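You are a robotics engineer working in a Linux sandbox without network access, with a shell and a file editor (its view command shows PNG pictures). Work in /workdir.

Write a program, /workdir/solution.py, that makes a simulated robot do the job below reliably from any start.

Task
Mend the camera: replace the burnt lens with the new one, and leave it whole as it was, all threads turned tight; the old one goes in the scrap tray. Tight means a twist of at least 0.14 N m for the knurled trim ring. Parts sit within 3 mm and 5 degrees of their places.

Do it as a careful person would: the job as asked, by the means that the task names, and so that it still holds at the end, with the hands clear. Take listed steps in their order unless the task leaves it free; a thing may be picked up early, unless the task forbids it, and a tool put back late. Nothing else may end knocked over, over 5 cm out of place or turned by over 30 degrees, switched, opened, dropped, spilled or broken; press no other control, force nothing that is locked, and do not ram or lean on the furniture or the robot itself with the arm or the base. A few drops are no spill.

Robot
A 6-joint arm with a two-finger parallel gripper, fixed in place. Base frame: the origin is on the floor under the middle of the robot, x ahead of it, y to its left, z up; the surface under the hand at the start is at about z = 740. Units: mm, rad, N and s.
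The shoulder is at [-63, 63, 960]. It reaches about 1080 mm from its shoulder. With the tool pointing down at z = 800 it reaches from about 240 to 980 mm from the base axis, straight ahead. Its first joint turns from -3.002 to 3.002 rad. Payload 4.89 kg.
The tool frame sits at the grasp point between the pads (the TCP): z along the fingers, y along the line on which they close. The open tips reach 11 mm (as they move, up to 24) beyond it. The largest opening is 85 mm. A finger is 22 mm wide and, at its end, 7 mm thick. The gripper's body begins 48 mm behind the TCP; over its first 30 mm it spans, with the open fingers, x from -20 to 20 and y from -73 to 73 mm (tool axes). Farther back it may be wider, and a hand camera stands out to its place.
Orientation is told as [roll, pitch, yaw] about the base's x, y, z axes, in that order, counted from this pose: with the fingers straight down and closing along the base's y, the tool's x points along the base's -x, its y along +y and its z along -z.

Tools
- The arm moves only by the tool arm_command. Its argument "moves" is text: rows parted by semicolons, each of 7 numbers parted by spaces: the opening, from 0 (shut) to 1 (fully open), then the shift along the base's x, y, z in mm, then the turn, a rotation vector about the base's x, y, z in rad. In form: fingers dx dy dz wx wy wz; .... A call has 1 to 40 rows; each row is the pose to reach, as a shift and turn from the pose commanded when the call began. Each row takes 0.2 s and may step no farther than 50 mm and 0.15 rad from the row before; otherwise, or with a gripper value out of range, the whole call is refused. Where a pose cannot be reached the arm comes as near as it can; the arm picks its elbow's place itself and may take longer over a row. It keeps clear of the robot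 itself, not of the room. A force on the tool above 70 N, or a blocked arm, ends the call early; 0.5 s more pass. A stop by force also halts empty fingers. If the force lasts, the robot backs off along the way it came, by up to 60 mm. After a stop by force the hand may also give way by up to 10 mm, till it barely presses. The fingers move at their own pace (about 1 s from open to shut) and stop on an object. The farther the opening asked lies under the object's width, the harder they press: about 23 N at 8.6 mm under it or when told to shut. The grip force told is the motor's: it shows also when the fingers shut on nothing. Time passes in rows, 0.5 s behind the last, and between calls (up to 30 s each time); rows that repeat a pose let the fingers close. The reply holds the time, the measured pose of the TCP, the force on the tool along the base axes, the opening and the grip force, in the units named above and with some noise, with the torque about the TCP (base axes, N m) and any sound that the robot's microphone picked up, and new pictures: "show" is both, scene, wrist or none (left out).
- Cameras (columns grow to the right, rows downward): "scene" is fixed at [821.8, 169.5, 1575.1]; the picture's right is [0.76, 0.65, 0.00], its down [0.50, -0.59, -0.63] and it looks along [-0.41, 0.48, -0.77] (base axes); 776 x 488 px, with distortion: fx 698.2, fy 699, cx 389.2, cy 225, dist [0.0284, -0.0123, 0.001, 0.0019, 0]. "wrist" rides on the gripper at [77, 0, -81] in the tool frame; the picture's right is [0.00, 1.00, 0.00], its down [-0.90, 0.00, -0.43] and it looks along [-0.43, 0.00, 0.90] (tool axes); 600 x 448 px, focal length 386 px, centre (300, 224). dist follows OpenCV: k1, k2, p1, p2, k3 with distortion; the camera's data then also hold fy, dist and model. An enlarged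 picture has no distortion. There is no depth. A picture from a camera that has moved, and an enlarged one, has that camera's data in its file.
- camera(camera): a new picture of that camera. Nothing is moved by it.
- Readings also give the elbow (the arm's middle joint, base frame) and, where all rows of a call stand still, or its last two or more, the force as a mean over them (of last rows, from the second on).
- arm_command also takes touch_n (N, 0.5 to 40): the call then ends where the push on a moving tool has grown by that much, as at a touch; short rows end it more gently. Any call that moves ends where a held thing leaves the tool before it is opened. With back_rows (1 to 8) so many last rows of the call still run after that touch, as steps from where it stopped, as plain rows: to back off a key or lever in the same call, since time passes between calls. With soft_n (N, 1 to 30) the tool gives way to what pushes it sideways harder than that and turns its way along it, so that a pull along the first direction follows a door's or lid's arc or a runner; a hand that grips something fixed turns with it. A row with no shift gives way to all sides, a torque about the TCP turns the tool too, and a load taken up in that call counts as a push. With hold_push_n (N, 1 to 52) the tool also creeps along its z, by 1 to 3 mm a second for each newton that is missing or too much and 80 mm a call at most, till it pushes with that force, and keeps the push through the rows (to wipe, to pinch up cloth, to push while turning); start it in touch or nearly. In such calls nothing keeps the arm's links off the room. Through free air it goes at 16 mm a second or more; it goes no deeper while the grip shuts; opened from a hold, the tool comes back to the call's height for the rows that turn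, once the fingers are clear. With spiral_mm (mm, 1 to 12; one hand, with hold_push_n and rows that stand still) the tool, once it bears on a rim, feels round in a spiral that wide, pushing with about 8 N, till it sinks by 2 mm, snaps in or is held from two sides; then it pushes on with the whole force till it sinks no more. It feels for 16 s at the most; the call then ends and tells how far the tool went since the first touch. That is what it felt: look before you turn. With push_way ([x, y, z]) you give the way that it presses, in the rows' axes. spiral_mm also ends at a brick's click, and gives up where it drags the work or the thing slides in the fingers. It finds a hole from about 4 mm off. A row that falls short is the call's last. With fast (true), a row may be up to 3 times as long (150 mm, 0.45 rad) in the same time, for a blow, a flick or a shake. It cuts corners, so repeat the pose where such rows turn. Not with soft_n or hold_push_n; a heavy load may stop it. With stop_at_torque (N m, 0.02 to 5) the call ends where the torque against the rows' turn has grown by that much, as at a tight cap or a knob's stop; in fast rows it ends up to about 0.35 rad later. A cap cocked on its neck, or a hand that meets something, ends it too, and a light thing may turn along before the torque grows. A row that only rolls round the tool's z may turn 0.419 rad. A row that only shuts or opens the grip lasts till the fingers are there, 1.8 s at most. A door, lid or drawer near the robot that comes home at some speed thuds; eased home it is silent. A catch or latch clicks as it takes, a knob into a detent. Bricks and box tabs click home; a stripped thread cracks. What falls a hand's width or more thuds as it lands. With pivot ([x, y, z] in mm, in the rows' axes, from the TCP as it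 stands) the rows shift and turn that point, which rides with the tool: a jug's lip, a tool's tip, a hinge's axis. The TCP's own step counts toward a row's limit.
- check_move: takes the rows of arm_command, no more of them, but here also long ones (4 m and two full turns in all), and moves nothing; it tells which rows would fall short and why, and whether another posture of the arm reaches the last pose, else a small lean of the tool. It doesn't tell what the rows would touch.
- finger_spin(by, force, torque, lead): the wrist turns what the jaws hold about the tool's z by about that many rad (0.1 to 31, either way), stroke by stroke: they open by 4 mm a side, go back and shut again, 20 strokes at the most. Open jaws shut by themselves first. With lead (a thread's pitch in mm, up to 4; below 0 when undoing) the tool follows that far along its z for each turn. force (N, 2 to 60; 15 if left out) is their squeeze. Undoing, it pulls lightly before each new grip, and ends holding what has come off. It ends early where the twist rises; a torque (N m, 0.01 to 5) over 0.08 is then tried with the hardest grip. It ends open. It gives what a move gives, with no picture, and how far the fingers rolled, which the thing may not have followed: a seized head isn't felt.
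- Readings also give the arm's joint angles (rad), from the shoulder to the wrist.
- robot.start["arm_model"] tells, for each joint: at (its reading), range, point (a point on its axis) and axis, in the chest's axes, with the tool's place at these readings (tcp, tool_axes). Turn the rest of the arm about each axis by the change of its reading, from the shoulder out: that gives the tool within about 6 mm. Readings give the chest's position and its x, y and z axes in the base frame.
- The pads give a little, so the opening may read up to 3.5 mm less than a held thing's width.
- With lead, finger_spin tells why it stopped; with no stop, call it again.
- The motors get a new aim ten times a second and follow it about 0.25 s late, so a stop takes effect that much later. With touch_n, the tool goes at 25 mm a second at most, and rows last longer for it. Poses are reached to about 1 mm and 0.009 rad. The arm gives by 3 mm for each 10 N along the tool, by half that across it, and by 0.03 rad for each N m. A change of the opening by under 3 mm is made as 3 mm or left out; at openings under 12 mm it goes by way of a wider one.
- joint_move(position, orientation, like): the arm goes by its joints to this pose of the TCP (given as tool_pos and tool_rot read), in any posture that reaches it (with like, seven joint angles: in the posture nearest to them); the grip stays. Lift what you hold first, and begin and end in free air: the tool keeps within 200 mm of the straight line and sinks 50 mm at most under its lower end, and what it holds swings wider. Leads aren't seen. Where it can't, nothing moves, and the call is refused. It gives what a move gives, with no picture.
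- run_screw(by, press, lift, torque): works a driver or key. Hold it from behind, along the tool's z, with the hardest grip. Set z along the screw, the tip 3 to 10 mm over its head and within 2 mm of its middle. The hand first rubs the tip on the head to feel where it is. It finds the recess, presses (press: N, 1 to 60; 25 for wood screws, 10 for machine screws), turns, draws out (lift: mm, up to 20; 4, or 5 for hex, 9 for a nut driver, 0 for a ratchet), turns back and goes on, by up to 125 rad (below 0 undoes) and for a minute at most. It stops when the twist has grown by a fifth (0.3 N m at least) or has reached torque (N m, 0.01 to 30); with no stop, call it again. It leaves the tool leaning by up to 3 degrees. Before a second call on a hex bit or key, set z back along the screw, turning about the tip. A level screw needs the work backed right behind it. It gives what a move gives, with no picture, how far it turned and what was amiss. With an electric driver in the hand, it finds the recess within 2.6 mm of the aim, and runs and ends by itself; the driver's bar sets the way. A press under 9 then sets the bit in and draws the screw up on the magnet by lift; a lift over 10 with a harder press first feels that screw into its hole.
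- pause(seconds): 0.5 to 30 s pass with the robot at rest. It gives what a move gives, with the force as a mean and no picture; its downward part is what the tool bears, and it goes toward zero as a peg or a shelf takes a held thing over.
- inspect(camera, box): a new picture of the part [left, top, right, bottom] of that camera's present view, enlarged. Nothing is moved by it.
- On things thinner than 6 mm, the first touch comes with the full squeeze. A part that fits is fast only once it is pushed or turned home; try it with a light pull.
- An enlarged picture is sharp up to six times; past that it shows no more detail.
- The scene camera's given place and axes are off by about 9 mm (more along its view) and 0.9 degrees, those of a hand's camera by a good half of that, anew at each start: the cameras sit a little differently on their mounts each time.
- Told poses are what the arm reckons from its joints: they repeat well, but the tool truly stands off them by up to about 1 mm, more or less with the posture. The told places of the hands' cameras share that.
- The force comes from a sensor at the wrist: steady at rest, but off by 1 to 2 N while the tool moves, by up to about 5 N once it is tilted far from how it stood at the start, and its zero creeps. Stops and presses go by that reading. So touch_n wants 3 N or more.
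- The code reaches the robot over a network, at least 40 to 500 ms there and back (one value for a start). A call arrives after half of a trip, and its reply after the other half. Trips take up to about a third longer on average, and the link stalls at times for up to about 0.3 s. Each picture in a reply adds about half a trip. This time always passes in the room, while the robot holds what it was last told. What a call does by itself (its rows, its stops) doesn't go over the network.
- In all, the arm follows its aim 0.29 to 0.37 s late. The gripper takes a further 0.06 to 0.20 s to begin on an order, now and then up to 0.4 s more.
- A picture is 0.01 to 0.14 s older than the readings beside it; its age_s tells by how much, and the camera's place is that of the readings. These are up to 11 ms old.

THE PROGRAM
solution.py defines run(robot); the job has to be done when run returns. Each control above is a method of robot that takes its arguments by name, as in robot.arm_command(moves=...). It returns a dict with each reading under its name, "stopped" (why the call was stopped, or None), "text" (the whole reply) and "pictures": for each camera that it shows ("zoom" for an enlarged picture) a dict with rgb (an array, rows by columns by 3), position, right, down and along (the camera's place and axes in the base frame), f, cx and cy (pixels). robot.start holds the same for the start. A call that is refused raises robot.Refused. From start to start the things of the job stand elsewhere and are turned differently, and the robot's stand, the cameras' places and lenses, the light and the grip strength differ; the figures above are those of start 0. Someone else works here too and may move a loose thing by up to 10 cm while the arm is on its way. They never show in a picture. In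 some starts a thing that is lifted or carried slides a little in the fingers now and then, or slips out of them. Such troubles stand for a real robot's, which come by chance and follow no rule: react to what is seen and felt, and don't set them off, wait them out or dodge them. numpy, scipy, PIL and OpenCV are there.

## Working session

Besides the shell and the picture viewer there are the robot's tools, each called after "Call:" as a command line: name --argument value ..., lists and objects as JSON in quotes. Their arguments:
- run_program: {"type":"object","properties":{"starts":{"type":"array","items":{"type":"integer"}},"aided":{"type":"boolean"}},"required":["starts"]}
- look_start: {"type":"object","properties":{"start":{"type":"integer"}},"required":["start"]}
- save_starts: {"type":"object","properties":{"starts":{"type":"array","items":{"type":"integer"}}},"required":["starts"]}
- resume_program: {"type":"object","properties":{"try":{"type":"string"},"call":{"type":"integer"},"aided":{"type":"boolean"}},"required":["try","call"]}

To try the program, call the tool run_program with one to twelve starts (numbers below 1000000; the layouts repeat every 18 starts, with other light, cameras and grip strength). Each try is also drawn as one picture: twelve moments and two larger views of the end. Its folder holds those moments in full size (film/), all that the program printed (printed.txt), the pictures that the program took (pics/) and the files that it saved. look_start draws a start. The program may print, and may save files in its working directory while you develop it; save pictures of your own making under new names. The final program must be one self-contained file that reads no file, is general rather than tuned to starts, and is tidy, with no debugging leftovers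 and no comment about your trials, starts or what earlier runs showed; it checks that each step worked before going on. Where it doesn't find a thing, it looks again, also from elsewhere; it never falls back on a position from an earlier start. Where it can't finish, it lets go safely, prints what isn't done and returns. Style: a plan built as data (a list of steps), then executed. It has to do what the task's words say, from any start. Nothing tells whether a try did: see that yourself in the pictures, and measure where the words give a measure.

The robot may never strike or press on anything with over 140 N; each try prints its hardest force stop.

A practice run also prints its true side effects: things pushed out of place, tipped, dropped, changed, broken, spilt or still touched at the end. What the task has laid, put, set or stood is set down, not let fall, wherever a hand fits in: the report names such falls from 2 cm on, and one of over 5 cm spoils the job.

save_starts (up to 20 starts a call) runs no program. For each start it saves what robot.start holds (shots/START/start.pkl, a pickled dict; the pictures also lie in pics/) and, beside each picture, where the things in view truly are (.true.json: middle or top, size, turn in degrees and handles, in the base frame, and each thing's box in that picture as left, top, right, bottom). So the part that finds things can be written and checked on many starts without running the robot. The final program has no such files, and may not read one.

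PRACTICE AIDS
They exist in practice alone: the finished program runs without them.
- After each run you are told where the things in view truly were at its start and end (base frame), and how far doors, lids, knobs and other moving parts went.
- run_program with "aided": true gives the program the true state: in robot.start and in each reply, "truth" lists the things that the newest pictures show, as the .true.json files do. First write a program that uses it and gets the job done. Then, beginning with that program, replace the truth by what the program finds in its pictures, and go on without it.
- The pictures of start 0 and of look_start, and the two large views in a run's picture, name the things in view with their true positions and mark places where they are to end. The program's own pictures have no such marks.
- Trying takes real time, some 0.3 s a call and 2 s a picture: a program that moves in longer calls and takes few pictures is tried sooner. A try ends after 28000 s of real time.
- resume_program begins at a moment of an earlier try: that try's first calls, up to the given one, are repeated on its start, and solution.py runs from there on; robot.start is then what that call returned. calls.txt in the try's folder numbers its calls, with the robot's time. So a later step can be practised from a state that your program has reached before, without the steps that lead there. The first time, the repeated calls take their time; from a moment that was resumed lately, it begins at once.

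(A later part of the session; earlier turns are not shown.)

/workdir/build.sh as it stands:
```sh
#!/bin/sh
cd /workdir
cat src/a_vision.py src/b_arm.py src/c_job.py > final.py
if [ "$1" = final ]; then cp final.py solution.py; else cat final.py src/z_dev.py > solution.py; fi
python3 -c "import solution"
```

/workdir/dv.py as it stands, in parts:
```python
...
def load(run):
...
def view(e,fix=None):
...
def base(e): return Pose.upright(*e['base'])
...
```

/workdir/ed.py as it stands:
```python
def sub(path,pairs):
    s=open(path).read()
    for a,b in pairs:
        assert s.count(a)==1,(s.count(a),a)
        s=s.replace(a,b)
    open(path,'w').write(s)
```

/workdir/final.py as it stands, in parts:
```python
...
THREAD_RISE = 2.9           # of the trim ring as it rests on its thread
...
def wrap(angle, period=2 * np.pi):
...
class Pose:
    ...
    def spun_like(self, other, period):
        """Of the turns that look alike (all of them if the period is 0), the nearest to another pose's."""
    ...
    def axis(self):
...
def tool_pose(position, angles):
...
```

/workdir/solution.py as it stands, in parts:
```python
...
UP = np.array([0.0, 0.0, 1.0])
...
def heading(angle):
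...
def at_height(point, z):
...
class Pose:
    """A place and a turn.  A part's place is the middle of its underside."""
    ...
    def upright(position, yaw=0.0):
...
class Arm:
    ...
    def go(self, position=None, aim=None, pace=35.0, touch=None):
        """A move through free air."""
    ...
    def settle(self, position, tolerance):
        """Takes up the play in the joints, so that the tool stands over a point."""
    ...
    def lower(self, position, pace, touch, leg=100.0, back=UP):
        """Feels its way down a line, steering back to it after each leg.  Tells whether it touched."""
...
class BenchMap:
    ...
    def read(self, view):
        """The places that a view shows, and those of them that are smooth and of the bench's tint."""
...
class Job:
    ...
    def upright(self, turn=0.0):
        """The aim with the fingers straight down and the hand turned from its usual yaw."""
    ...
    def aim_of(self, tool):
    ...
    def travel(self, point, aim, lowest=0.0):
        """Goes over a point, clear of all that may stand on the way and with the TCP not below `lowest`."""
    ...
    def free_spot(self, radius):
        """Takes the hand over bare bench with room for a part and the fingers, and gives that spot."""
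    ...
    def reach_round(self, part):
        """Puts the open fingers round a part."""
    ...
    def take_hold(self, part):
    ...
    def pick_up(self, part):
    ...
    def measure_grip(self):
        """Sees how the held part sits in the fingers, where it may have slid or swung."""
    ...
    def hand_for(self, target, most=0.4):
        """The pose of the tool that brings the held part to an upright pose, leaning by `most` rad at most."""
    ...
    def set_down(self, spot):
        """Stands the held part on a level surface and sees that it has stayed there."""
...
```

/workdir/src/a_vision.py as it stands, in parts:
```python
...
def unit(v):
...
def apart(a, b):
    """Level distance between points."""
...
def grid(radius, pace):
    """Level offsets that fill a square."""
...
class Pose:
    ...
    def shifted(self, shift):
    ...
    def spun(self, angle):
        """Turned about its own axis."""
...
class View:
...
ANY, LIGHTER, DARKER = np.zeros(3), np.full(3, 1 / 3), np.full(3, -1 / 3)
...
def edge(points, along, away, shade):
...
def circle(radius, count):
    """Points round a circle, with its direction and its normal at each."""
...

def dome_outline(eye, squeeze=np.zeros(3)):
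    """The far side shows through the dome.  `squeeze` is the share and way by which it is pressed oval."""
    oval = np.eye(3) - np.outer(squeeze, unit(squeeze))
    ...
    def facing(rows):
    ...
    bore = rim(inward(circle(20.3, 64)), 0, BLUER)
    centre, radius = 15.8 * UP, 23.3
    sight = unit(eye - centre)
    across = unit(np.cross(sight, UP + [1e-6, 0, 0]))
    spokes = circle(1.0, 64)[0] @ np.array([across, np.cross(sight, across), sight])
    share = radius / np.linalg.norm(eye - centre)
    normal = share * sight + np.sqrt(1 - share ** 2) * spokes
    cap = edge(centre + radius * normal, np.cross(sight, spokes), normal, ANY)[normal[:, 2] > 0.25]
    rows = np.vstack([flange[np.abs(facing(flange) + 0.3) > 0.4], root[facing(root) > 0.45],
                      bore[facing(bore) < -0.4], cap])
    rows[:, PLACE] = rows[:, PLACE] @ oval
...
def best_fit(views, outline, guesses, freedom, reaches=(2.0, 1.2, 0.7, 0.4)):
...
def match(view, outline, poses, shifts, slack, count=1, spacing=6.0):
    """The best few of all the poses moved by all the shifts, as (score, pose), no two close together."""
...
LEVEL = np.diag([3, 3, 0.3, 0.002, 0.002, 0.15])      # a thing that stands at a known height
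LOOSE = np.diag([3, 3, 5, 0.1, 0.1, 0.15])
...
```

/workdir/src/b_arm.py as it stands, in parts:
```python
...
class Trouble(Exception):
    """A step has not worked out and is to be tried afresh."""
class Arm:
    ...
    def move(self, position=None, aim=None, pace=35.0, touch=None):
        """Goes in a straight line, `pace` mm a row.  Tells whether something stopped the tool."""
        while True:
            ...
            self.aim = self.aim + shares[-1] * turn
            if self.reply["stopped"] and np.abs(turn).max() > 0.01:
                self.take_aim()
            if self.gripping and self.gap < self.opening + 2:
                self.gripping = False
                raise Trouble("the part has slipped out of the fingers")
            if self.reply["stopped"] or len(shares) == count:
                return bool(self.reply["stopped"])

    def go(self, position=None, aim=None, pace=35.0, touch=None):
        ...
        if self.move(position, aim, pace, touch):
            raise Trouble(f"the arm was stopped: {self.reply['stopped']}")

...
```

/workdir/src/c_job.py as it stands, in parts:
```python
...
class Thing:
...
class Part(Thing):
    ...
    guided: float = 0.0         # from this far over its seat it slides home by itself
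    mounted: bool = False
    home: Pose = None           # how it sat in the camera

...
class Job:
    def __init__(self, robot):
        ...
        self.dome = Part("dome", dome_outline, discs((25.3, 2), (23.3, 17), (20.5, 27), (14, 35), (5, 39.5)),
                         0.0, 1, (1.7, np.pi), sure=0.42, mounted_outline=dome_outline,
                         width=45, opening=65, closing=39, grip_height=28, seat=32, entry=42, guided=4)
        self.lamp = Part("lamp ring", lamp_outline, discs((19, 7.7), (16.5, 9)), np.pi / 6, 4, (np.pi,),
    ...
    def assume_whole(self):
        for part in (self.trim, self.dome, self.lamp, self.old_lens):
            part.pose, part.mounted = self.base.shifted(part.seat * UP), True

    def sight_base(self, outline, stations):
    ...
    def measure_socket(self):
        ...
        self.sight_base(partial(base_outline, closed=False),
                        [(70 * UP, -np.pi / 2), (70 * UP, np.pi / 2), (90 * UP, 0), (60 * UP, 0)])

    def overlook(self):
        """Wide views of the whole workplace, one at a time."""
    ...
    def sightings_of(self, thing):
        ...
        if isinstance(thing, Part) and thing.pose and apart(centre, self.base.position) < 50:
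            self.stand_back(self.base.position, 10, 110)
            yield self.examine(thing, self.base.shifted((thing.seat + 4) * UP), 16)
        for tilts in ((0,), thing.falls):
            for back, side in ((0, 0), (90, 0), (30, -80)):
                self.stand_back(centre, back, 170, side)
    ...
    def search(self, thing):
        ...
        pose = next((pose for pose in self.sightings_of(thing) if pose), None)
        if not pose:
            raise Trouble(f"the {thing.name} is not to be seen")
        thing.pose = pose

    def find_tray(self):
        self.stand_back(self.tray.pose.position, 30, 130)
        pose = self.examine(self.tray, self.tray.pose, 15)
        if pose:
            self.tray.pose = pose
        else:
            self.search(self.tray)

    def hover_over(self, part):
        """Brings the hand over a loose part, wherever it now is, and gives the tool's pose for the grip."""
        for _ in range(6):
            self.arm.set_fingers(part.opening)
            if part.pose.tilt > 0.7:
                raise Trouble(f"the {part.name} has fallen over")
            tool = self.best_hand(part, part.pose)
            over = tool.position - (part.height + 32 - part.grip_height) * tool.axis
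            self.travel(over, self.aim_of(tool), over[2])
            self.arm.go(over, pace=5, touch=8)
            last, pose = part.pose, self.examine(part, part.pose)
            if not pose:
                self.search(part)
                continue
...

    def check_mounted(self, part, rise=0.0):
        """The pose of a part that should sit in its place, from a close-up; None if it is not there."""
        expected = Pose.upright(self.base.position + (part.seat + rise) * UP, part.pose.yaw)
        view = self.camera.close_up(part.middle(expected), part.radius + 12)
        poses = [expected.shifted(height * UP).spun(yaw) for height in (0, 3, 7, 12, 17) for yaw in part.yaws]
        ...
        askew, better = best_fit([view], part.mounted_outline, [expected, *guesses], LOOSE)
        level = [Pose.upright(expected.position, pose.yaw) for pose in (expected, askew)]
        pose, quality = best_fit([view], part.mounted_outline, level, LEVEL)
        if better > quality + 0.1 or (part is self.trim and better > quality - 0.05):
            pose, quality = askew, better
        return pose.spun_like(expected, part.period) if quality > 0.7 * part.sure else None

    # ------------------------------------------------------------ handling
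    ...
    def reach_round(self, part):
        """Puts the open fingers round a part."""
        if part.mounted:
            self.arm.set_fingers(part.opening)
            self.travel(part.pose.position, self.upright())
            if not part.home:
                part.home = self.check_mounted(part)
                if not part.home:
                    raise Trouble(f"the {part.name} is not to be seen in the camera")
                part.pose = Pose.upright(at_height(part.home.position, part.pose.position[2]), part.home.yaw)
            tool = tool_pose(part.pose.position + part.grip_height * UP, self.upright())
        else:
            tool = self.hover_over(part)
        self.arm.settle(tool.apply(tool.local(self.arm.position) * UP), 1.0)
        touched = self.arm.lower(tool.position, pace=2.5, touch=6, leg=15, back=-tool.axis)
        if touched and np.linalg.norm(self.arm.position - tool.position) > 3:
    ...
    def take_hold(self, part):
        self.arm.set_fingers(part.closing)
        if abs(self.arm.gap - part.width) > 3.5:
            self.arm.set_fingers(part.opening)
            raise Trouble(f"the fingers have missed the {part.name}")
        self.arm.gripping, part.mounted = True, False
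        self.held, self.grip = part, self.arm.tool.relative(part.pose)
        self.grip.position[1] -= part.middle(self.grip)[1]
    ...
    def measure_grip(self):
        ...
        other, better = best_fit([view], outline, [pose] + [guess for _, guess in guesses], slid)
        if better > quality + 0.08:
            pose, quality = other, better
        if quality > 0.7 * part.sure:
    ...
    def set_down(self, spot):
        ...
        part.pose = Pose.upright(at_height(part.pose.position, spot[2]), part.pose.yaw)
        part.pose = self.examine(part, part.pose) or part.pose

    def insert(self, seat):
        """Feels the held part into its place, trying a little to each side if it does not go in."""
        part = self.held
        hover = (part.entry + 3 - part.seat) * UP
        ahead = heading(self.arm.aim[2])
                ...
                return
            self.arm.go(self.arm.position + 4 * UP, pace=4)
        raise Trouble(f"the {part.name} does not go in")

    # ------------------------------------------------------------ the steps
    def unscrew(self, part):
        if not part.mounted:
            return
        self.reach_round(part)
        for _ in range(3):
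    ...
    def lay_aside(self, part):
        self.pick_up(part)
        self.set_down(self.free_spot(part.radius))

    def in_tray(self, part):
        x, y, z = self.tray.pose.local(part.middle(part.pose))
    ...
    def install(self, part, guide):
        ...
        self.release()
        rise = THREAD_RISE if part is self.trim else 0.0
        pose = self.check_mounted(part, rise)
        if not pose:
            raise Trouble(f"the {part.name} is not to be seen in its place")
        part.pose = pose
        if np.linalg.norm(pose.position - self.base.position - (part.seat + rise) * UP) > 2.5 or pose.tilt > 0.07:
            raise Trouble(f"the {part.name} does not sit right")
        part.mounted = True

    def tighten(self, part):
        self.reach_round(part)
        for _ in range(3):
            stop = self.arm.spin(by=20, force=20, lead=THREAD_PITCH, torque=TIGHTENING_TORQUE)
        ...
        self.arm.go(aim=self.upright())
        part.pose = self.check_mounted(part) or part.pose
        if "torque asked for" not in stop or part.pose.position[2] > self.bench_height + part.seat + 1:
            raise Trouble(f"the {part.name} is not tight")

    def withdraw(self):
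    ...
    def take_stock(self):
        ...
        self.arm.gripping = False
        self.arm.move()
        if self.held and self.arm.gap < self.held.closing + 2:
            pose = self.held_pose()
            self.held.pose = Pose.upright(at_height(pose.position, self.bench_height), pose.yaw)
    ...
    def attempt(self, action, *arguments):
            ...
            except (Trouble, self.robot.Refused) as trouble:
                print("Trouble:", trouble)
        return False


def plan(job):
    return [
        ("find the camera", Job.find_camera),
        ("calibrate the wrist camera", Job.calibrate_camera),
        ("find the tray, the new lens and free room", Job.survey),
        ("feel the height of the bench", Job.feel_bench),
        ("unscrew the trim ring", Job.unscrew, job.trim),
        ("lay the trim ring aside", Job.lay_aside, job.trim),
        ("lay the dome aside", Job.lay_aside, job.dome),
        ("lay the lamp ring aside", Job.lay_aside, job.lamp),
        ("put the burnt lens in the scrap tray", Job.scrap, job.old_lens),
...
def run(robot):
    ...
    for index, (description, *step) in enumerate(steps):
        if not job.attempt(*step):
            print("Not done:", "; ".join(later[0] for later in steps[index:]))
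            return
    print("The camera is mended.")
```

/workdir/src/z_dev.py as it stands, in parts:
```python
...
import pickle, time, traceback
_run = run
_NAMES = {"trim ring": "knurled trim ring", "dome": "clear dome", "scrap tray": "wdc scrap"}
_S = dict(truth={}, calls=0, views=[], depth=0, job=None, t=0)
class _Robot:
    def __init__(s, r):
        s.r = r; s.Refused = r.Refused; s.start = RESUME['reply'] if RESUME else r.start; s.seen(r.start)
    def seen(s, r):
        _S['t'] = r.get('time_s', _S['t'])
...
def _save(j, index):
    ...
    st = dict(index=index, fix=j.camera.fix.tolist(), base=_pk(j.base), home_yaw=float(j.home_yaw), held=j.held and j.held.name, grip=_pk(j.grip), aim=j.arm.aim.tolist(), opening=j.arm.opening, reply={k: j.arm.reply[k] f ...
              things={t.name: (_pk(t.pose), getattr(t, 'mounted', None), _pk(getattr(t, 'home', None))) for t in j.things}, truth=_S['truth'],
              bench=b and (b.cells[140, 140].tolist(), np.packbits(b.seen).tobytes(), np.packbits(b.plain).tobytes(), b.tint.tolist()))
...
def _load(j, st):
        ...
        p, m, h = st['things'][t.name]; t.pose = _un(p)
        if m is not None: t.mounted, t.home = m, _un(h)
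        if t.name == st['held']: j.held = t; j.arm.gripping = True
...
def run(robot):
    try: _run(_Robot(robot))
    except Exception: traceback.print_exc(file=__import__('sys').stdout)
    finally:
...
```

View /workdir/m.png

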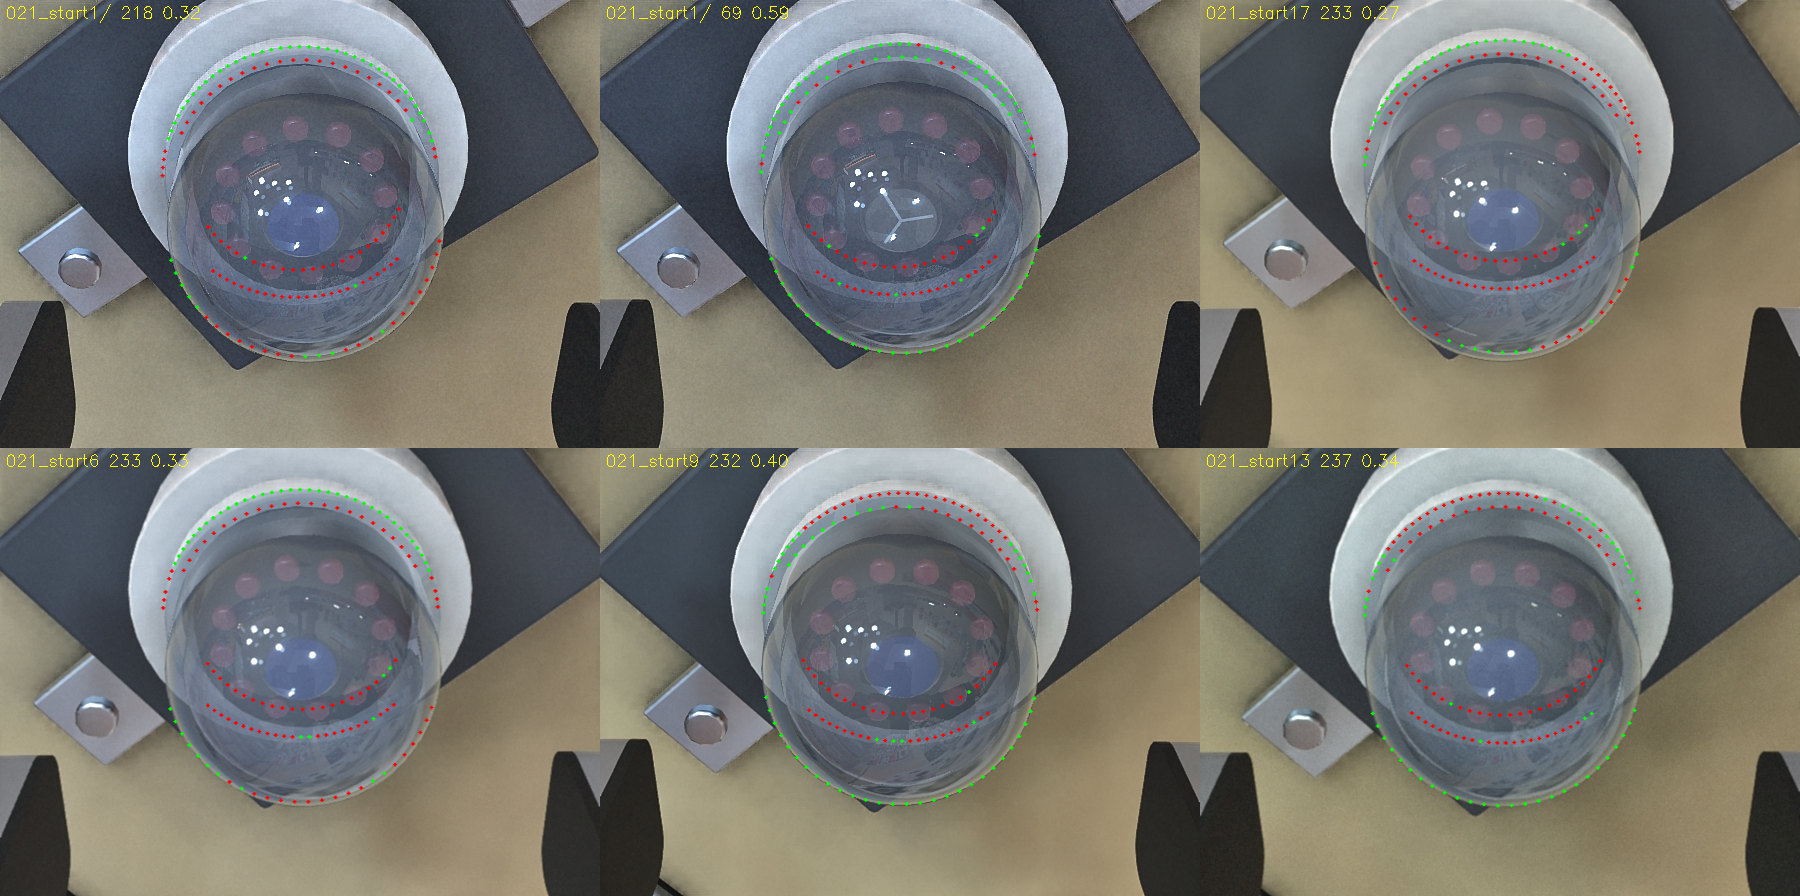

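```bash
cd /workdir && cat > e2.py <<'E'
from ed import sub
sub('src/z_dev.py',[
('''_run = run
''','''_run = run
import builtins
_LOG = open('log.txt', 'w')
def print(*a, **k):
    builtins.print(*a, file=_LOG, flush=True)
    if str(a[0]).startswith(('Trouble', 'Not done', 'The camera', 'Traceback', '!')): builtins.print(*a)
'''),
("traceback.print_exc(file=__import__('sys').stdout)","print(traceback.format_exc())"),
])
E
python3 e2.py
cat > lg.sh <<'E'
#!/bin/sh
for r in "$@"; do d=/workdir/runs/$r; [ -d $d ] || d=$(ls -d /workdir/runs/$r* | head -1); echo "#### $d"; f=$d/log.txt; [ -f $f ] || f=$d/printed.txt; sed 's/stopped in row [0-9]*: touch/touch/' $f | cut -c1-190; done
E
cat > rs.sh <<'E'
#!/bin/sh
# rs.sh RUN CALL [hookfile]: dev build that resumes from a saved state
cd /workdir; ./build.sh
python3 - "$@" <<'P'
import sys
b=open('runs/%s/state%03d.pkl'%(sys.argv[1],int(sys.argv[2])),'rb').read()
s='\nRESUME = pickle.loads(%r)\n'%b
if len(sys.argv)>3: s+=open(sys.argv[3]).read()
open('solution.py','a').write(s)
P
python3 -c "import solution"
E
chmod +x rs.sh
cat > h_dome.py <<'E'
def _probe(job, closing):
    part = job.dome; part.closing = closing
    job.reach_round(part); job.take_hold(part); job.arm.gripping = False
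    print('! closing', closing, 'gap', job.arm.gap, job.arm.reply['grip_force'])
    job.pick_up(part)
    seat = Pose.upright(at_height(job.lamp.pose.position, job.bench_height + 32), 0)
    tool = job.hand_for(seat); job.travel(tool.position, job.aim_of(tool)); job.measure_grip()
    ahead = heading(job.arm.aim[2]); side = np.cross(UP, ahead)
    down = seat.position - job.arm.tool.turn @ job.grip.position
    job.arm.go(down + 11 * UP, pace=3)
    for f, s in [(0, s) for s in (0, .4, -.4, .8, -.8, 1.2, -1.2, 0)] + [(f, 0) for f in (.7, -.7, 1.4, -1.4, 2.1, -2.1, 0)]:
        p = down + f * ahead + s * side
        job.arm.settle(p, 0.15)
        t = job.arm.lower(p + 4.5 * UP, pace=1, touch=3, leg=4)
        d = job.arm.position - down
        print('!', (f, s), 'HIT' if t else 'in ', round(d @ ahead, 2), round(d @ side, 2), round(d[2], 1), job.arm.gap)
        job.arm.go(at_height(job.arm.position, down[2] + 11), pace=3)
    job.measure_grip()
    job.set_down(job.free_spot(part.radius))
def HOOK(job, steps):
    return [('light', _probe, 45.8), ('mid', _probe, 44), ('firm', _probe, 39)]
E
./rs.sh 021_start16 199 h_dome.py
```

```text
(no output)
```

Call:
resume_program --try "021_start16" --call 199 --aided true

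```text
start 16: the program ran to its end; ended at 1010 s after 386 calls; force stops 0; side effects: none; picture: runs/022_start16/film.png
truly, at the start (base frame, mm): new lens middle [728.0, 528.0, 752.0], turned -138.0 degrees; lamp ring middle [660.0, 660.0, 776.0], turned 0.0 degrees; clear dome middle [660.0, 660.0, 792.0], turned 0.0 degrees; knurled trim ring middle [660.0, 660.0, 774.0], turned 0.0 degrees; burnt lens middle [660.0, 660.0, 778.0], turned 0.0 degrees; wdc scrap top [503.0, 694.0, 744.0], turned -62.0 degrees; keypad board middle [310.0, 590.0, 764.0], turned 0.0 degrees; scrap tray middle [503.0, 694.0, 753.0], turned -62.0 degrees; switch plate middle [310.0, 670.0, 756.0], turned 0.0 degrees; plate holder middle [310.0, 670.0, 747.0], turned 0.0 degrees; volume knob middle [310.0, 745.0, 753.0], turned 0.0 degrees
truly, at the end (base frame, mm): new lens middle [660.0, 660.0, 778.0], turned -180.0 degrees; lamp ring middle [660.0, 659.0, 776.0], turned 1.0 degrees; clear dome middle [526.0, 549.0, 760.0], turned -2.0 degrees; knurled trim ring middle [625.0, 534.0, 747.0], turned 0.0 degrees; burnt lens middle [506.0, 695.0, 756.0], turned 0.0 degrees; wdc scrap top [503.0, 694.0, 744.0], turned -62.0 degrees; scrap tray middle [503.0, 694.0, 753.0], turned -62.0 degrees; switch plate middle [310.0, 670.0, 756.0], turned 0.0 degrees; plate holder middle [310.0, 670.0, 747.0], turned 0.0 degrees; volume knob middle [310.0, 745.0, 753.0], turned 0.0 degrees; camera parts holder middle [845.0, 680.0, 743.0], turned 0.0 degrees; leaflet middle [662.0, 934.0, 873.0], turned 1.0 degrees; keypad case middle [130.0, 650.0, 750.0], turned 0.0 degrees
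! closing 45.8 gap 46.8 1.7
! (0, 0) in  0.06 0.24 4.5 46.8
! (0, 0.4) in  -1.14 0.03 4.0 46.8
! (0, -0.4) in  -0.16 -0.53 4.0 46.8
! (0, 0.8) in  -0.01 1.3 4.3 46.8
! (0, -0.8) in  -0.02 -1.1 4.9 46.8
! (0, 1.2) in  0.13 0.88 4.0 46.8
! (0, -1.2) in  -0.08 -0.6 4.8 46.8
! (0, 0) in  0.13 0.46 4.8 46.8
! (0.7, 0) in  0.13 0.46 4.6 46.8
! (-0.7, 0) in  -0.65 -0.04 4.6 46.8
! (1.4, 0) in  1.75 -0.33 5.2 46.8
! (-1.4, 0) in  -1.57 0.46 3.8 46.8
! (2.1, 0) in  2.04 -0.04 4.7 46.8
! (-2.1, 0) in  -2.28 0.04 4.6 46.8
! (0, 0) in  0.13 0.31 4.7 46.8
! closing 44 gap 46.4 5.8
! (0, 0) in  0.41 -0.27 4.7 46.4
! (0, 0.4) in  -0.08 0.23 3.8 46.4
! (0, -0.4) in  0.7 -0.41 4.3 46.4
! (0, 0.8) in  0.27 0.02 4.8 46.4
! (0, -0.8) in  -0.44 -0.97 4.6 46.4
! (0, 1.2) in  0.63 1.22 4.8 46.4
! (0, -1.2) HIT -0.08 -1.47 7.3 46.4
! (0, 0) in  -0.15 0.16 4.4 46.4
! (0.7, 0) in  1.4 -0.13 4.9 46.4
! (-0.7, 0) in  -0.01 0.16 4.3 46.4
! (1.4, 0) in  1.9 -0.76 4.3 46.4
! (-1.4, 0) in  -1.35 0.52 4.4 46.4
! (2.1, 0) in  1.69 -0.13 4.8 46.4
! (-2.1, 0) in  -1.71 0.02 5.1 46.4
! (0, 0) in  0.27 -0.12 4.9 46.4
! closing 39 gap 45.1 21.5
! (0, 0) in  0.33 0.13 4.7 45.1
! (0, 0.4) HIT -0.23 0.27 7.4 45.1
! (0, -0.4) in  0.26 -0.65 4.6 45.1
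! (0, 0.8) HIT 0.68 0.2 8.0 45.1
! (0, -0.8) HIT -0.03 -0.79 7.5 45.1
! (0, 1.2) HIT 0.05 1.26 8.1 45.1
! (0, -1.2) in  0.04 -1.14 4.3 45.1
! (0, 0) HIT 0.26 0.34 8.1 45.1
! (0.7, 0) HIT 0.97 0.06 7.8 45.1
! (-0.7, 0) in  -1.51 0.56 4.9 45.1
! (1.4, 0) HIT 1.6 -0.02 7.9 45.1
! (-1.4, 0) in  -0.8 -0.15 4.3 45.1
! (2.1, 0) HIT 2.03 0.12 7.8 45.1
! (-2.1, 0) in  -2.28 0.21 4.4 45.1
! (0, 0) HIT 0.26 0.06 8.0 45.1
The camera is mended.
```

```bash
cd /workdir && cat > e3.py <<'E'
from ed import sub
sub('src/a_vision.py',[
('''def dome_outline(eye, squeeze=np.zeros(3)):
''','''def cap_outline(eye, count=64):
    """The silhouette of the dome's round top."""
    centre, radius = 15.8 * UP, 23.3
    sight = unit(eye - centre)
    across = unit(np.cross(sight, UP + [1e-6, 0, 0]))
    spokes = circle(1.0, count)[0] @ np.array([across, np.cross(sight, across), sight])
    share = radius / np.linalg.norm(eye - centre)
    normal = share * sight + np.sqrt(1 - share ** 2) * spokes
    return edge(centre + radius * normal, np.cross(sight, spokes), normal, ANY)[normal[:, 2] > 0.25]


def dome_outline(eye, squeeze=np.zeros(3)):
'''),
('''    centre, radius = 15.8 * UP, 23.3
    sight = unit(eye - centre)
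    across = unit(np.cross(sight, UP + [1e-6, 0, 0]))
    spokes = circle(1.0, 64)[0] @ np.array([across, np.cross(sight, across), sight])
    share = radius / np.linalg.norm(eye - centre)
    normal = share * sight + np.sqrt(1 - share ** 2) * spokes
    cap = edge(centre + radius * normal, np.cross(sight, spokes), normal, ANY)[normal[:, 2] > 0.25]
''',''),
("bore[facing(bore) < -0.4], cap])","bore[facing(bore) < -0.4], cap_outline(eye)])"),
])
E
python3 e3.py && ./build.sh && cat > t3.py <<'E'
from dv import *
import re,os
cap=partial(cap_outline,count=160)
class Fake: pass
parts={'dome':(cap,32,[0]),'lamp ring':(lamp_outline,32,np.arange(4)*np.pi/24),'trim ring':(partial(trim_outline,mounted=True),26.6,np.arange(4)*np.pi/40),'new lens':(lens('n',True).mounted_outline,26,np.arange(6)*np.pi/12),'burnt lens':(lens('n',False).mounted_outline,26,np.arange(6)*np.pi/12)}
def chk(v,b,name):
    o,seat,yaws=parts[name]
    ex=b.shifted(seat*UP)
    poses=[ex.shifted(h*UP).spun(y) for h in (0,3,7,12,17) for y in yaws]
    g=[p for _,p in match(v,o,poses,grid(3,.75),.5,4,0)]
    a,bq=best_fit([v],o,[ex,*g],LOOSE)
    p,q=best_fit([v],o,[Pose.upright(ex.position,x.yaw) for x in (ex,a)],LEVEL)
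    return p,q,a,bq
for run in sorted(glob.glob('runs/021_*')):
    V=load(os.path.basename(run))
    L=[(int(m[1]),m[2]) for m in re.finditer(r'check_mounted@(\d+) (\w+(?: ring| lens)?)',open(run+'/printed.txt').read())]
    s=run[5:]+' '
    for c,n in L:
        e=V[c];v=view(e);b=base(e)
        if n=='dome':
            p,q,a,bq=chk(v,b,'dome'); s+='D %.2f/%.2f d%.1f dz%.1f | '%(q,bq,apart(p.position,b.position),a.position[2]-b.position[2]-32)
        if n=='lamp ring' and c>150: s+='noD %.2f/%.2f | '%chk(v,b,'dome')[1::2]
        if n=='new lens': s+='noL %.2f/%.2f noD %.2f/%.2f| '%(chk(v,b,'lamp ring')[1::2]+chk(v,b,'dome')[1::2])
        if n=='dome' and c>150: s+='noT %.2f/%.2f '%chk(v,b,'trim ring')[1::2]
    c=[c for c,n in L if n=='new lens'][0]
    c=max(k for k in V if k<c-25 and not V[k]['held'] and apart(V[k]['tool'],base(V[k]).position)<5); v=view(V[c]);b=base(V[c])
    s+='noN %.2f/%.2f noB %.2f/%.2f'%(chk(v,b,'new lens')[1::2]+chk(v,b,'burnt lens')[1::2])
    print(s)
E
python3 t3.py
```

```text
021_start1 D 0.87/0.87 d0.3 dz0.6 | noL 0.19/0.39 noD 0.00/0.29| noD 0.11/0.31 | D 0.87/0.87 d1.1 dz0.4 | noT 0.23/0.38 noN 0.19/0.25 noB 0.17/0.23
021_start11 D 0.87/0.87 d0.5 dz-0.0 | noL 0.15/0.31 noD 0.00/0.09| noD 0.10/0.10 | D 0.87/0.87 d0.5 dz0.4 | noT 0.25/0.31 noN 0.19/0.27 noB 0.13/0.22
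021_start12 D 0.87/0.86 d0.0 dz0.2 | noL 0.20/0.34 noD 0.00/0.10| noD 0.12/0.14 | D 0.85/0.86 d0.8 dz1.6 | noT 0.29/0.33 noN 0.27/0.29 noB 0.24/0.27
021_start13 D 0.87/0.87 d0.1 dz-0.4 | noL 0.15/0.34 noD 0.00/0.00| noD 0.17/0.14 | D 0.85/0.86 d0.6 dz-0.4 | noT 0.21/0.40 noN 0.15/0.29 noB 0.15/0.22
021_start15 D 0.87/0.87 d0.3 dz-0.0 | noL 0.13/0.23 noD 0.00/0.14| noD 0.10/0.08 | D 0.87/0.87 d0.4 dz0.1 | noT 0.24/0.35 noN 0.19/0.30 noB 0.13/0.23
021_start16 D 0.85/0.86 d0.4 dz0.1 | noL 0.12/0.34 noD 0.00/0.08| noD 0.05/0.11 | D 0.81/0.82 d0.3 dz0.5 | noT 0.19/0.28 noN 0.15/0.17 noB 0.12/0.15
021_start17 D 0.87/0.87 d0.5 dz0.7 | noL 0.13/0.32 noD 0.00/0.09| noD 0.09/0.12 | D 0.50/0.83 d1.2 dz1.0 | noT 0.25/0.32 noN 0.16/0.25 noB 0.13/0.21
021_start4 D 0.87/0.87 d0.3 dz0.2 | noL 0.17/0.30 noD 0.00/0.14| noD 0.14/0.16 | D 0.87/0.87 d0.5 dz0.4 | noT 0.23/0.28 noN 0.15/0.24 noB 0.19/0.32
021_start5 D 0.87/0.87 d0.1 dz0.5 | noL 0.15/0.31 noD 0.00/0.00| noD 0.14/0.15 | D 0.87/0.87 d1.0 dz0.3 | noT 0.19/0.38 noN 0.17/0.23 noB 0.12/0.20
021_start6 D 0.83/0.87 d0.3 dz1.5 | noL 0.18/0.35 noD 0.00/0.00| noD 0.10/0.12 | D 0.82/0.85 d0.9 dz0.3 | noT 0.21/0.33 noN 0.20/0.28 noB 0.12/0.19
021_start8 D 0.86/0.87 d0.3 dz0.1 | noL 0.21/0.34 noD 0.00/0.12| noD 0.13/0.19 | D 0.87/0.87 d0.5 dz0.8 | noT 0.23/0.36 noN 0.26/0.29 noB 0.18/0.25
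021_start9 D 0.85/0.85 d0.1 dz-0.0 | noL 0.16/0.27 noD 0.00/0.00| noD 0.10/0.09 | D 0.87/0.87 d0.5 dz0.0 | noT 0.25/0.34 noN 0.16/0.32 noB 0.15/0.20
```

```bash
cd /workdir && cat > e4.py <<'E'
from ed import sub
sub('src/b_arm.py',[
('''Tells whether something stopped the tool."""''','''Tells whether the tool was stopped by a touch."""'''),
('''            if self.reply["stopped"] and np.abs(turn).max() > 0.01:
                self.take_aim()
            if self.gripping and self.gap < self.opening + 2:
                self.gripping = False
                raise Trouble("the part has slipped out of the fingers")
            if self.reply["stopped"] or len(shares) == count:
                return bool(self.reply["stopped"])
''','''            stop = self.reply["stopped"]
            if stop and np.abs(turn).max() > 0.01:
                self.take_aim()
            if self.gripping and not self.holds():
                raise Trouble("the part has slipped out of the fingers")
            if stop and "as was asked" not in stop:
                raise Trouble(stop)
            if stop or len(shares) == count:
                return bool(stop)

    def holds(self):
        return self.gap > self.opening + 1.2
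'''),
('''raise Trouble(f"the arm was stopped: {self.reply['stopped']}")''','''raise Trouble("the hand has touched something on its way")'''),
])
sub('src/c_job.py',[
('''    mounted: bool = False
''',''),
('''sure=0.42, mounted_outline=dome_outline,
                         width=45, opening=65, closing=39,''','''sure=0.42, mounted_outline=partial(cap_outline, count=160),
                         width=46, opening=65, closing=43,'''),
('''            part.pose, part.mounted = self.base.shifted(part.seat * UP), True
''','''            part.pose = self.base.shifted(part.seat * UP)
'''),
('''(90 * UP, 0), (60 * UP, 0)])
''','''(90 * UP, 0), (60 * UP, 0)])
        self.new_lens.home = self.base
'''),
('''            self.stand_back(self.base.position, 10, 110)
            yield self.examine(thing, self.base.shifted((thing.seat + 4) * UP), 16)
''','''            self.stand_back(self.base.position, 10, 110)
            yield self.check_mounted(thing)
            yield self.examine(thing, self.base.shifted((thing.seat + 4) * UP), 16)
'''),
('''    def hover_over(self, part):
        """Brings the hand over a loose part, wherever it now is, and gives the tool's pose for the grip."""
        for _ in range(6):
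            self.arm.set_fingers(part.opening)
            if part.pose.tilt > 0.7:
                raise Trouble(f"the {part.name} has fallen over")
            tool = self.best_hand(part, part.pose)
            over = tool.position - (part.height + 32 - part.grip_height) * tool.axis
            self.travel(over, self.aim_of(tool), over[2])
            self.arm.go(over, pace=5, touch=8)
            last, pose = part.pose, self.examine(part, part.pose)
            if not pose:
''','''    def in_camera(self, part):
        """Whether a part was last seen standing on the camera's axis."""
        return part is not self.held and apart(part.pose.position, self.base.position) < 3 and part.pose.tilt < 0.07

    def seated(self, part):
        rise = part.pose.position[2] - self.bench_height - part.seat
        square = part is not self.new_lens or abs(wrap(part.pose.yaw - self.base.yaw, part.period)) < 0.08
        return self.in_camera(part) and square and -2 < rise < 2 + THREAD_RISE * (part is self.trim)

    def hover_over(self, part):
        """Brings the open hand over a part, wherever it now is, and gives the tool's pose for the grip."""
        for _ in range(6):
            self.arm.set_fingers(part.opening)
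            last = part.pose
            if last.tilt > 0.7:
                raise Trouble(f"the {part.name} has fallen over")
            if self.in_camera(part):
                tool = tool_pose(last.position + part.grip_height * UP, self.upright())
                self.travel(tool.position, self.upright())
                pose = self.check_mounted(part)
            else:
                tool = self.best_hand(part, last)
                over = tool.position - (part.height + 32 - part.grip_height) * tool.axis
                self.travel(over, self.aim_of(tool), over[2])
                self.arm.go(over, pace=5, touch=8)
                pose = self.examine(part, last)
            if not pose:
'''),
('''    def check_mounted(self, part, rise=0.0):''','''    def check_mounted(self, part):'''),
('''(part.seat + rise) * UP, part.pose.yaw)
        view''','''part.seat * UP, part.pose.yaw)
        view'''),
('''        level = [Pose.upright(expected.position, pose.yaw) for pose in (expected, askew)]
        pose, quality = best_fit([view], part.mounted_outline, level, LEVEL)
        if better > quality + 0.1 or (part is self.trim and better > quality - 0.05):
            pose, quality = askew, better
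        return pose.spun_like(expected, part.period) if quality > 0.7 * part.sure else None
''','''        places = [expected.position, (expected.position + at_height(askew.position, expected.position[2])) / 2]
        level = [Pose.upright(place, pose.yaw) for place in places for pose in (expected, askew)]
        pose, quality = best_fit([view], part.mounted_outline, level, LEVEL)
        if better > quality + 0.1 or (part is self.trim and better > quality - 0.05):
            pose, quality = askew, better
            if part is self.dome:
                pose = Pose.upright(part.middle(askew) - part.height / 2 * UP)
        return pose.spun_like(expected, part.period) if quality > 0.47 else None
'''),
('''        if part.mounted:
            self.arm.set_fingers(part.opening)
            self.travel(part.pose.position, self.upright())
            if not part.home:
                part.home = self.check_mounted(part)
                if not part.home:
                    raise Trouble(f"the {part.name} is not to be seen in the camera")
                part.pose = Pose.upright(at_height(part.home.position, part.pose.position[2]), part.home.yaw)
            tool = tool_pose(part.pose.position + part.grip_height * UP, self.upright())
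        else:
            tool = self.hover_over(part)
''','''        tool = self.hover_over(part)
        part.home = part.home or part.pose
'''),
('''        if abs(self.arm.gap - part.width) > 3.5:''','''        if abs(self.arm.gap - part.width) > 3.5 or not self.arm.holds():'''),
('''        self.arm.gripping, part.mounted = True, False
''','''        self.arm.gripping = True
'''),
('''        if better > quality + 0.08:
            pose, quality = other, better''','''        if better > quality + 0.12:
            pose, quality = other, better'''),
('''            self.arm.go(self.arm.position + 4 * UP, pace=4)
        raise''','''            self.arm.go(self.arm.position + 4 * UP, pace=4)
        self.lay_aside(part)
        raise'''),
('''        if not part.mounted:
            return
''','''        if not self.in_camera(part):
            return
'''),
('''        self.pick_up(part)
        centre = guide.pose.position if guide else self.base.position
        seat = Pose.upright(at_height(centre, self.bench_height + part.seat), (part.home or self.base).yaw)
''','''        if self.seated(part):
            return
        self.pick_up(part)
        centre = guide.pose.position if guide else self.base.position
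        seat = Pose.upright(at_height(centre, self.bench_height + part.seat), part.home.yaw)
'''),
('''        rise = THREAD_RISE if part is self.trim else 0.0
        pose = self.check_mounted(part, rise)
        if not pose:
            raise Trouble(f"the {part.name} is not to be seen in its place")
        part.pose = pose
        if np.linalg.norm(pose.position - self.base.position - (part.seat + rise) * UP) > 2.5 or pose.tilt > 0.07:
            raise Trouble(f"the {part.name} does not sit right")
        part.mounted = True

    def tighten(self, part):
        self.reach_round(part)
''','''        self.confirm(part, self.check_mounted(part))
        if not self.seated(part):
            raise Trouble(f"the {part.name} does not sit right")

    def tighten(self, part):
        self.install(part, None)
        self.reach_round(part)
'''),
('''        part.pose = self.check_mounted(part) or part.pose
        if "torque asked for" not in stop or part.pose.position[2] > self.bench_height + part.seat + 1:
            raise Trouble(f"the {part.name} is not tight")
''','''        self.confirm(part, self.check_mounted(part))
        if "torque asked for" not in stop or not self.seated(part) or (part.pose.position - part.home.position)[2] > 1.2:
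            self.unscrew(part)
            raise Trouble(f"the {part.name} has not gone tight on its seat")
'''),
('''    def find_tray(self):
        self.stand_back(self.tray.pose.position, 30, 130)
        pose = self.examine(self.tray, self.tray.pose, 15)
        if pose:
            self.tray.pose = pose
        else:
            self.search(self.tray)
''','''    def confirm(self, thing, pose):
        """Notes where a thing was seen, or searches for it if it was not."""
        if pose:
            thing.pose = pose
        else:
            self.search(thing)

    def find_tray(self):
        self.stand_back(self.tray.pose.position, 30, 130)
        self.confirm(self.tray, self.examine(self.tray, self.tray.pose, 15))
'''),
('''            if not pose:
                self.search(part)
                continue
            part.pose = pose
            if np.linalg''','''            self.confirm(part, pose)
            if pose and np.linalg'''),
('''        pose = self.examine(part, part.pose)
        if pose:
            part.pose = pose
        else:
            self.search(part)
        if not self.in_tray''','''        self.confirm(part, self.examine(part, part.pose))
        if not self.in_tray'''),
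('''        self.arm.move()
        if self.held and self.arm.gap < self.held.closing + 2:
''','''        self.arm.move()
        if self.held and not self.arm.holds():
'''),
('''                print("Trouble:", trouble)
        return False
''','''                print("Trouble:", trouble)
        return False

    def let_go(self):
        """Lowers the held part until it rests on whatever is under it, and opens the fingers."""
        if self.held:
            self.arm.lower(at_height(self.arm.position, self.bench_height + 15), pace=2, touch=4)
            self.release()

    def give_up(self):
        if self.held and not self.attempt(Job.lay_aside, self.held):
            self.attempt(Job.let_go)
        self.attempt(Job.withdraw)
'''),
('''        if not job.attempt(*step):
''','''        if not job.attempt(*step):
            job.give_up()
'''),
])
sub('src/z_dev.py',[("getattr(t, 'mounted', None)","(isinstance(t, Part) or None)"),("t.mounted, t.home = m, _un(h)","t.home = _un(h)")])
E
python3 e4.py && ./build.sh && cat > rep.py <<'E'
import sys,re,glob,os
for d in sorted(glob.glob('/workdir/runs/%s_*'%sys.argv[1]),key=lambda s:int(s.split('start')[1])):
    out=[];hits=0;step='';ng=0
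    for l in open(d+'/log.txt'):
        l=l.rstrip()
        if l.startswith('=='): step=l; ng=0
        if re.search('Trouble|Not done|Traceback|note@',l) or ('MOVED' in l and not re.search(r'MOVED knurled trim ring .* 78\d.0\]',l)): out.append(l.strip()[:170])
        if 'stop@' in l and 'touch' not in l: out.append(l.strip()[:200])
        m=re.match(r'\s+grip@(\d+) (.*?) \[(.*?)\] pitch (\S+) roll (\S+) q (\[.*?\])',l)
        if m:
            ng+=1
            p=[float(x) for x in m[3].split()]; nom={'trim ring':21.4,'dome':28.2,'lamp ring':24,'burnt lens':33,'new lens':33}[m[2]]
            if abs(p[0])>1.8 or abs(p[2]-nom)>2 or abs(float(m[4]))>2: out.append('SLID '+l.strip().split(' gap')[0])
            if ng==3: out.append('retry in '+step)
        if 'None q' in l: hits+=1
    print('##',os.path.basename(d),step[:40],'misses',hits)
    for o in out[:14]: print('    ',o)
E
```

```text
(no output)
```

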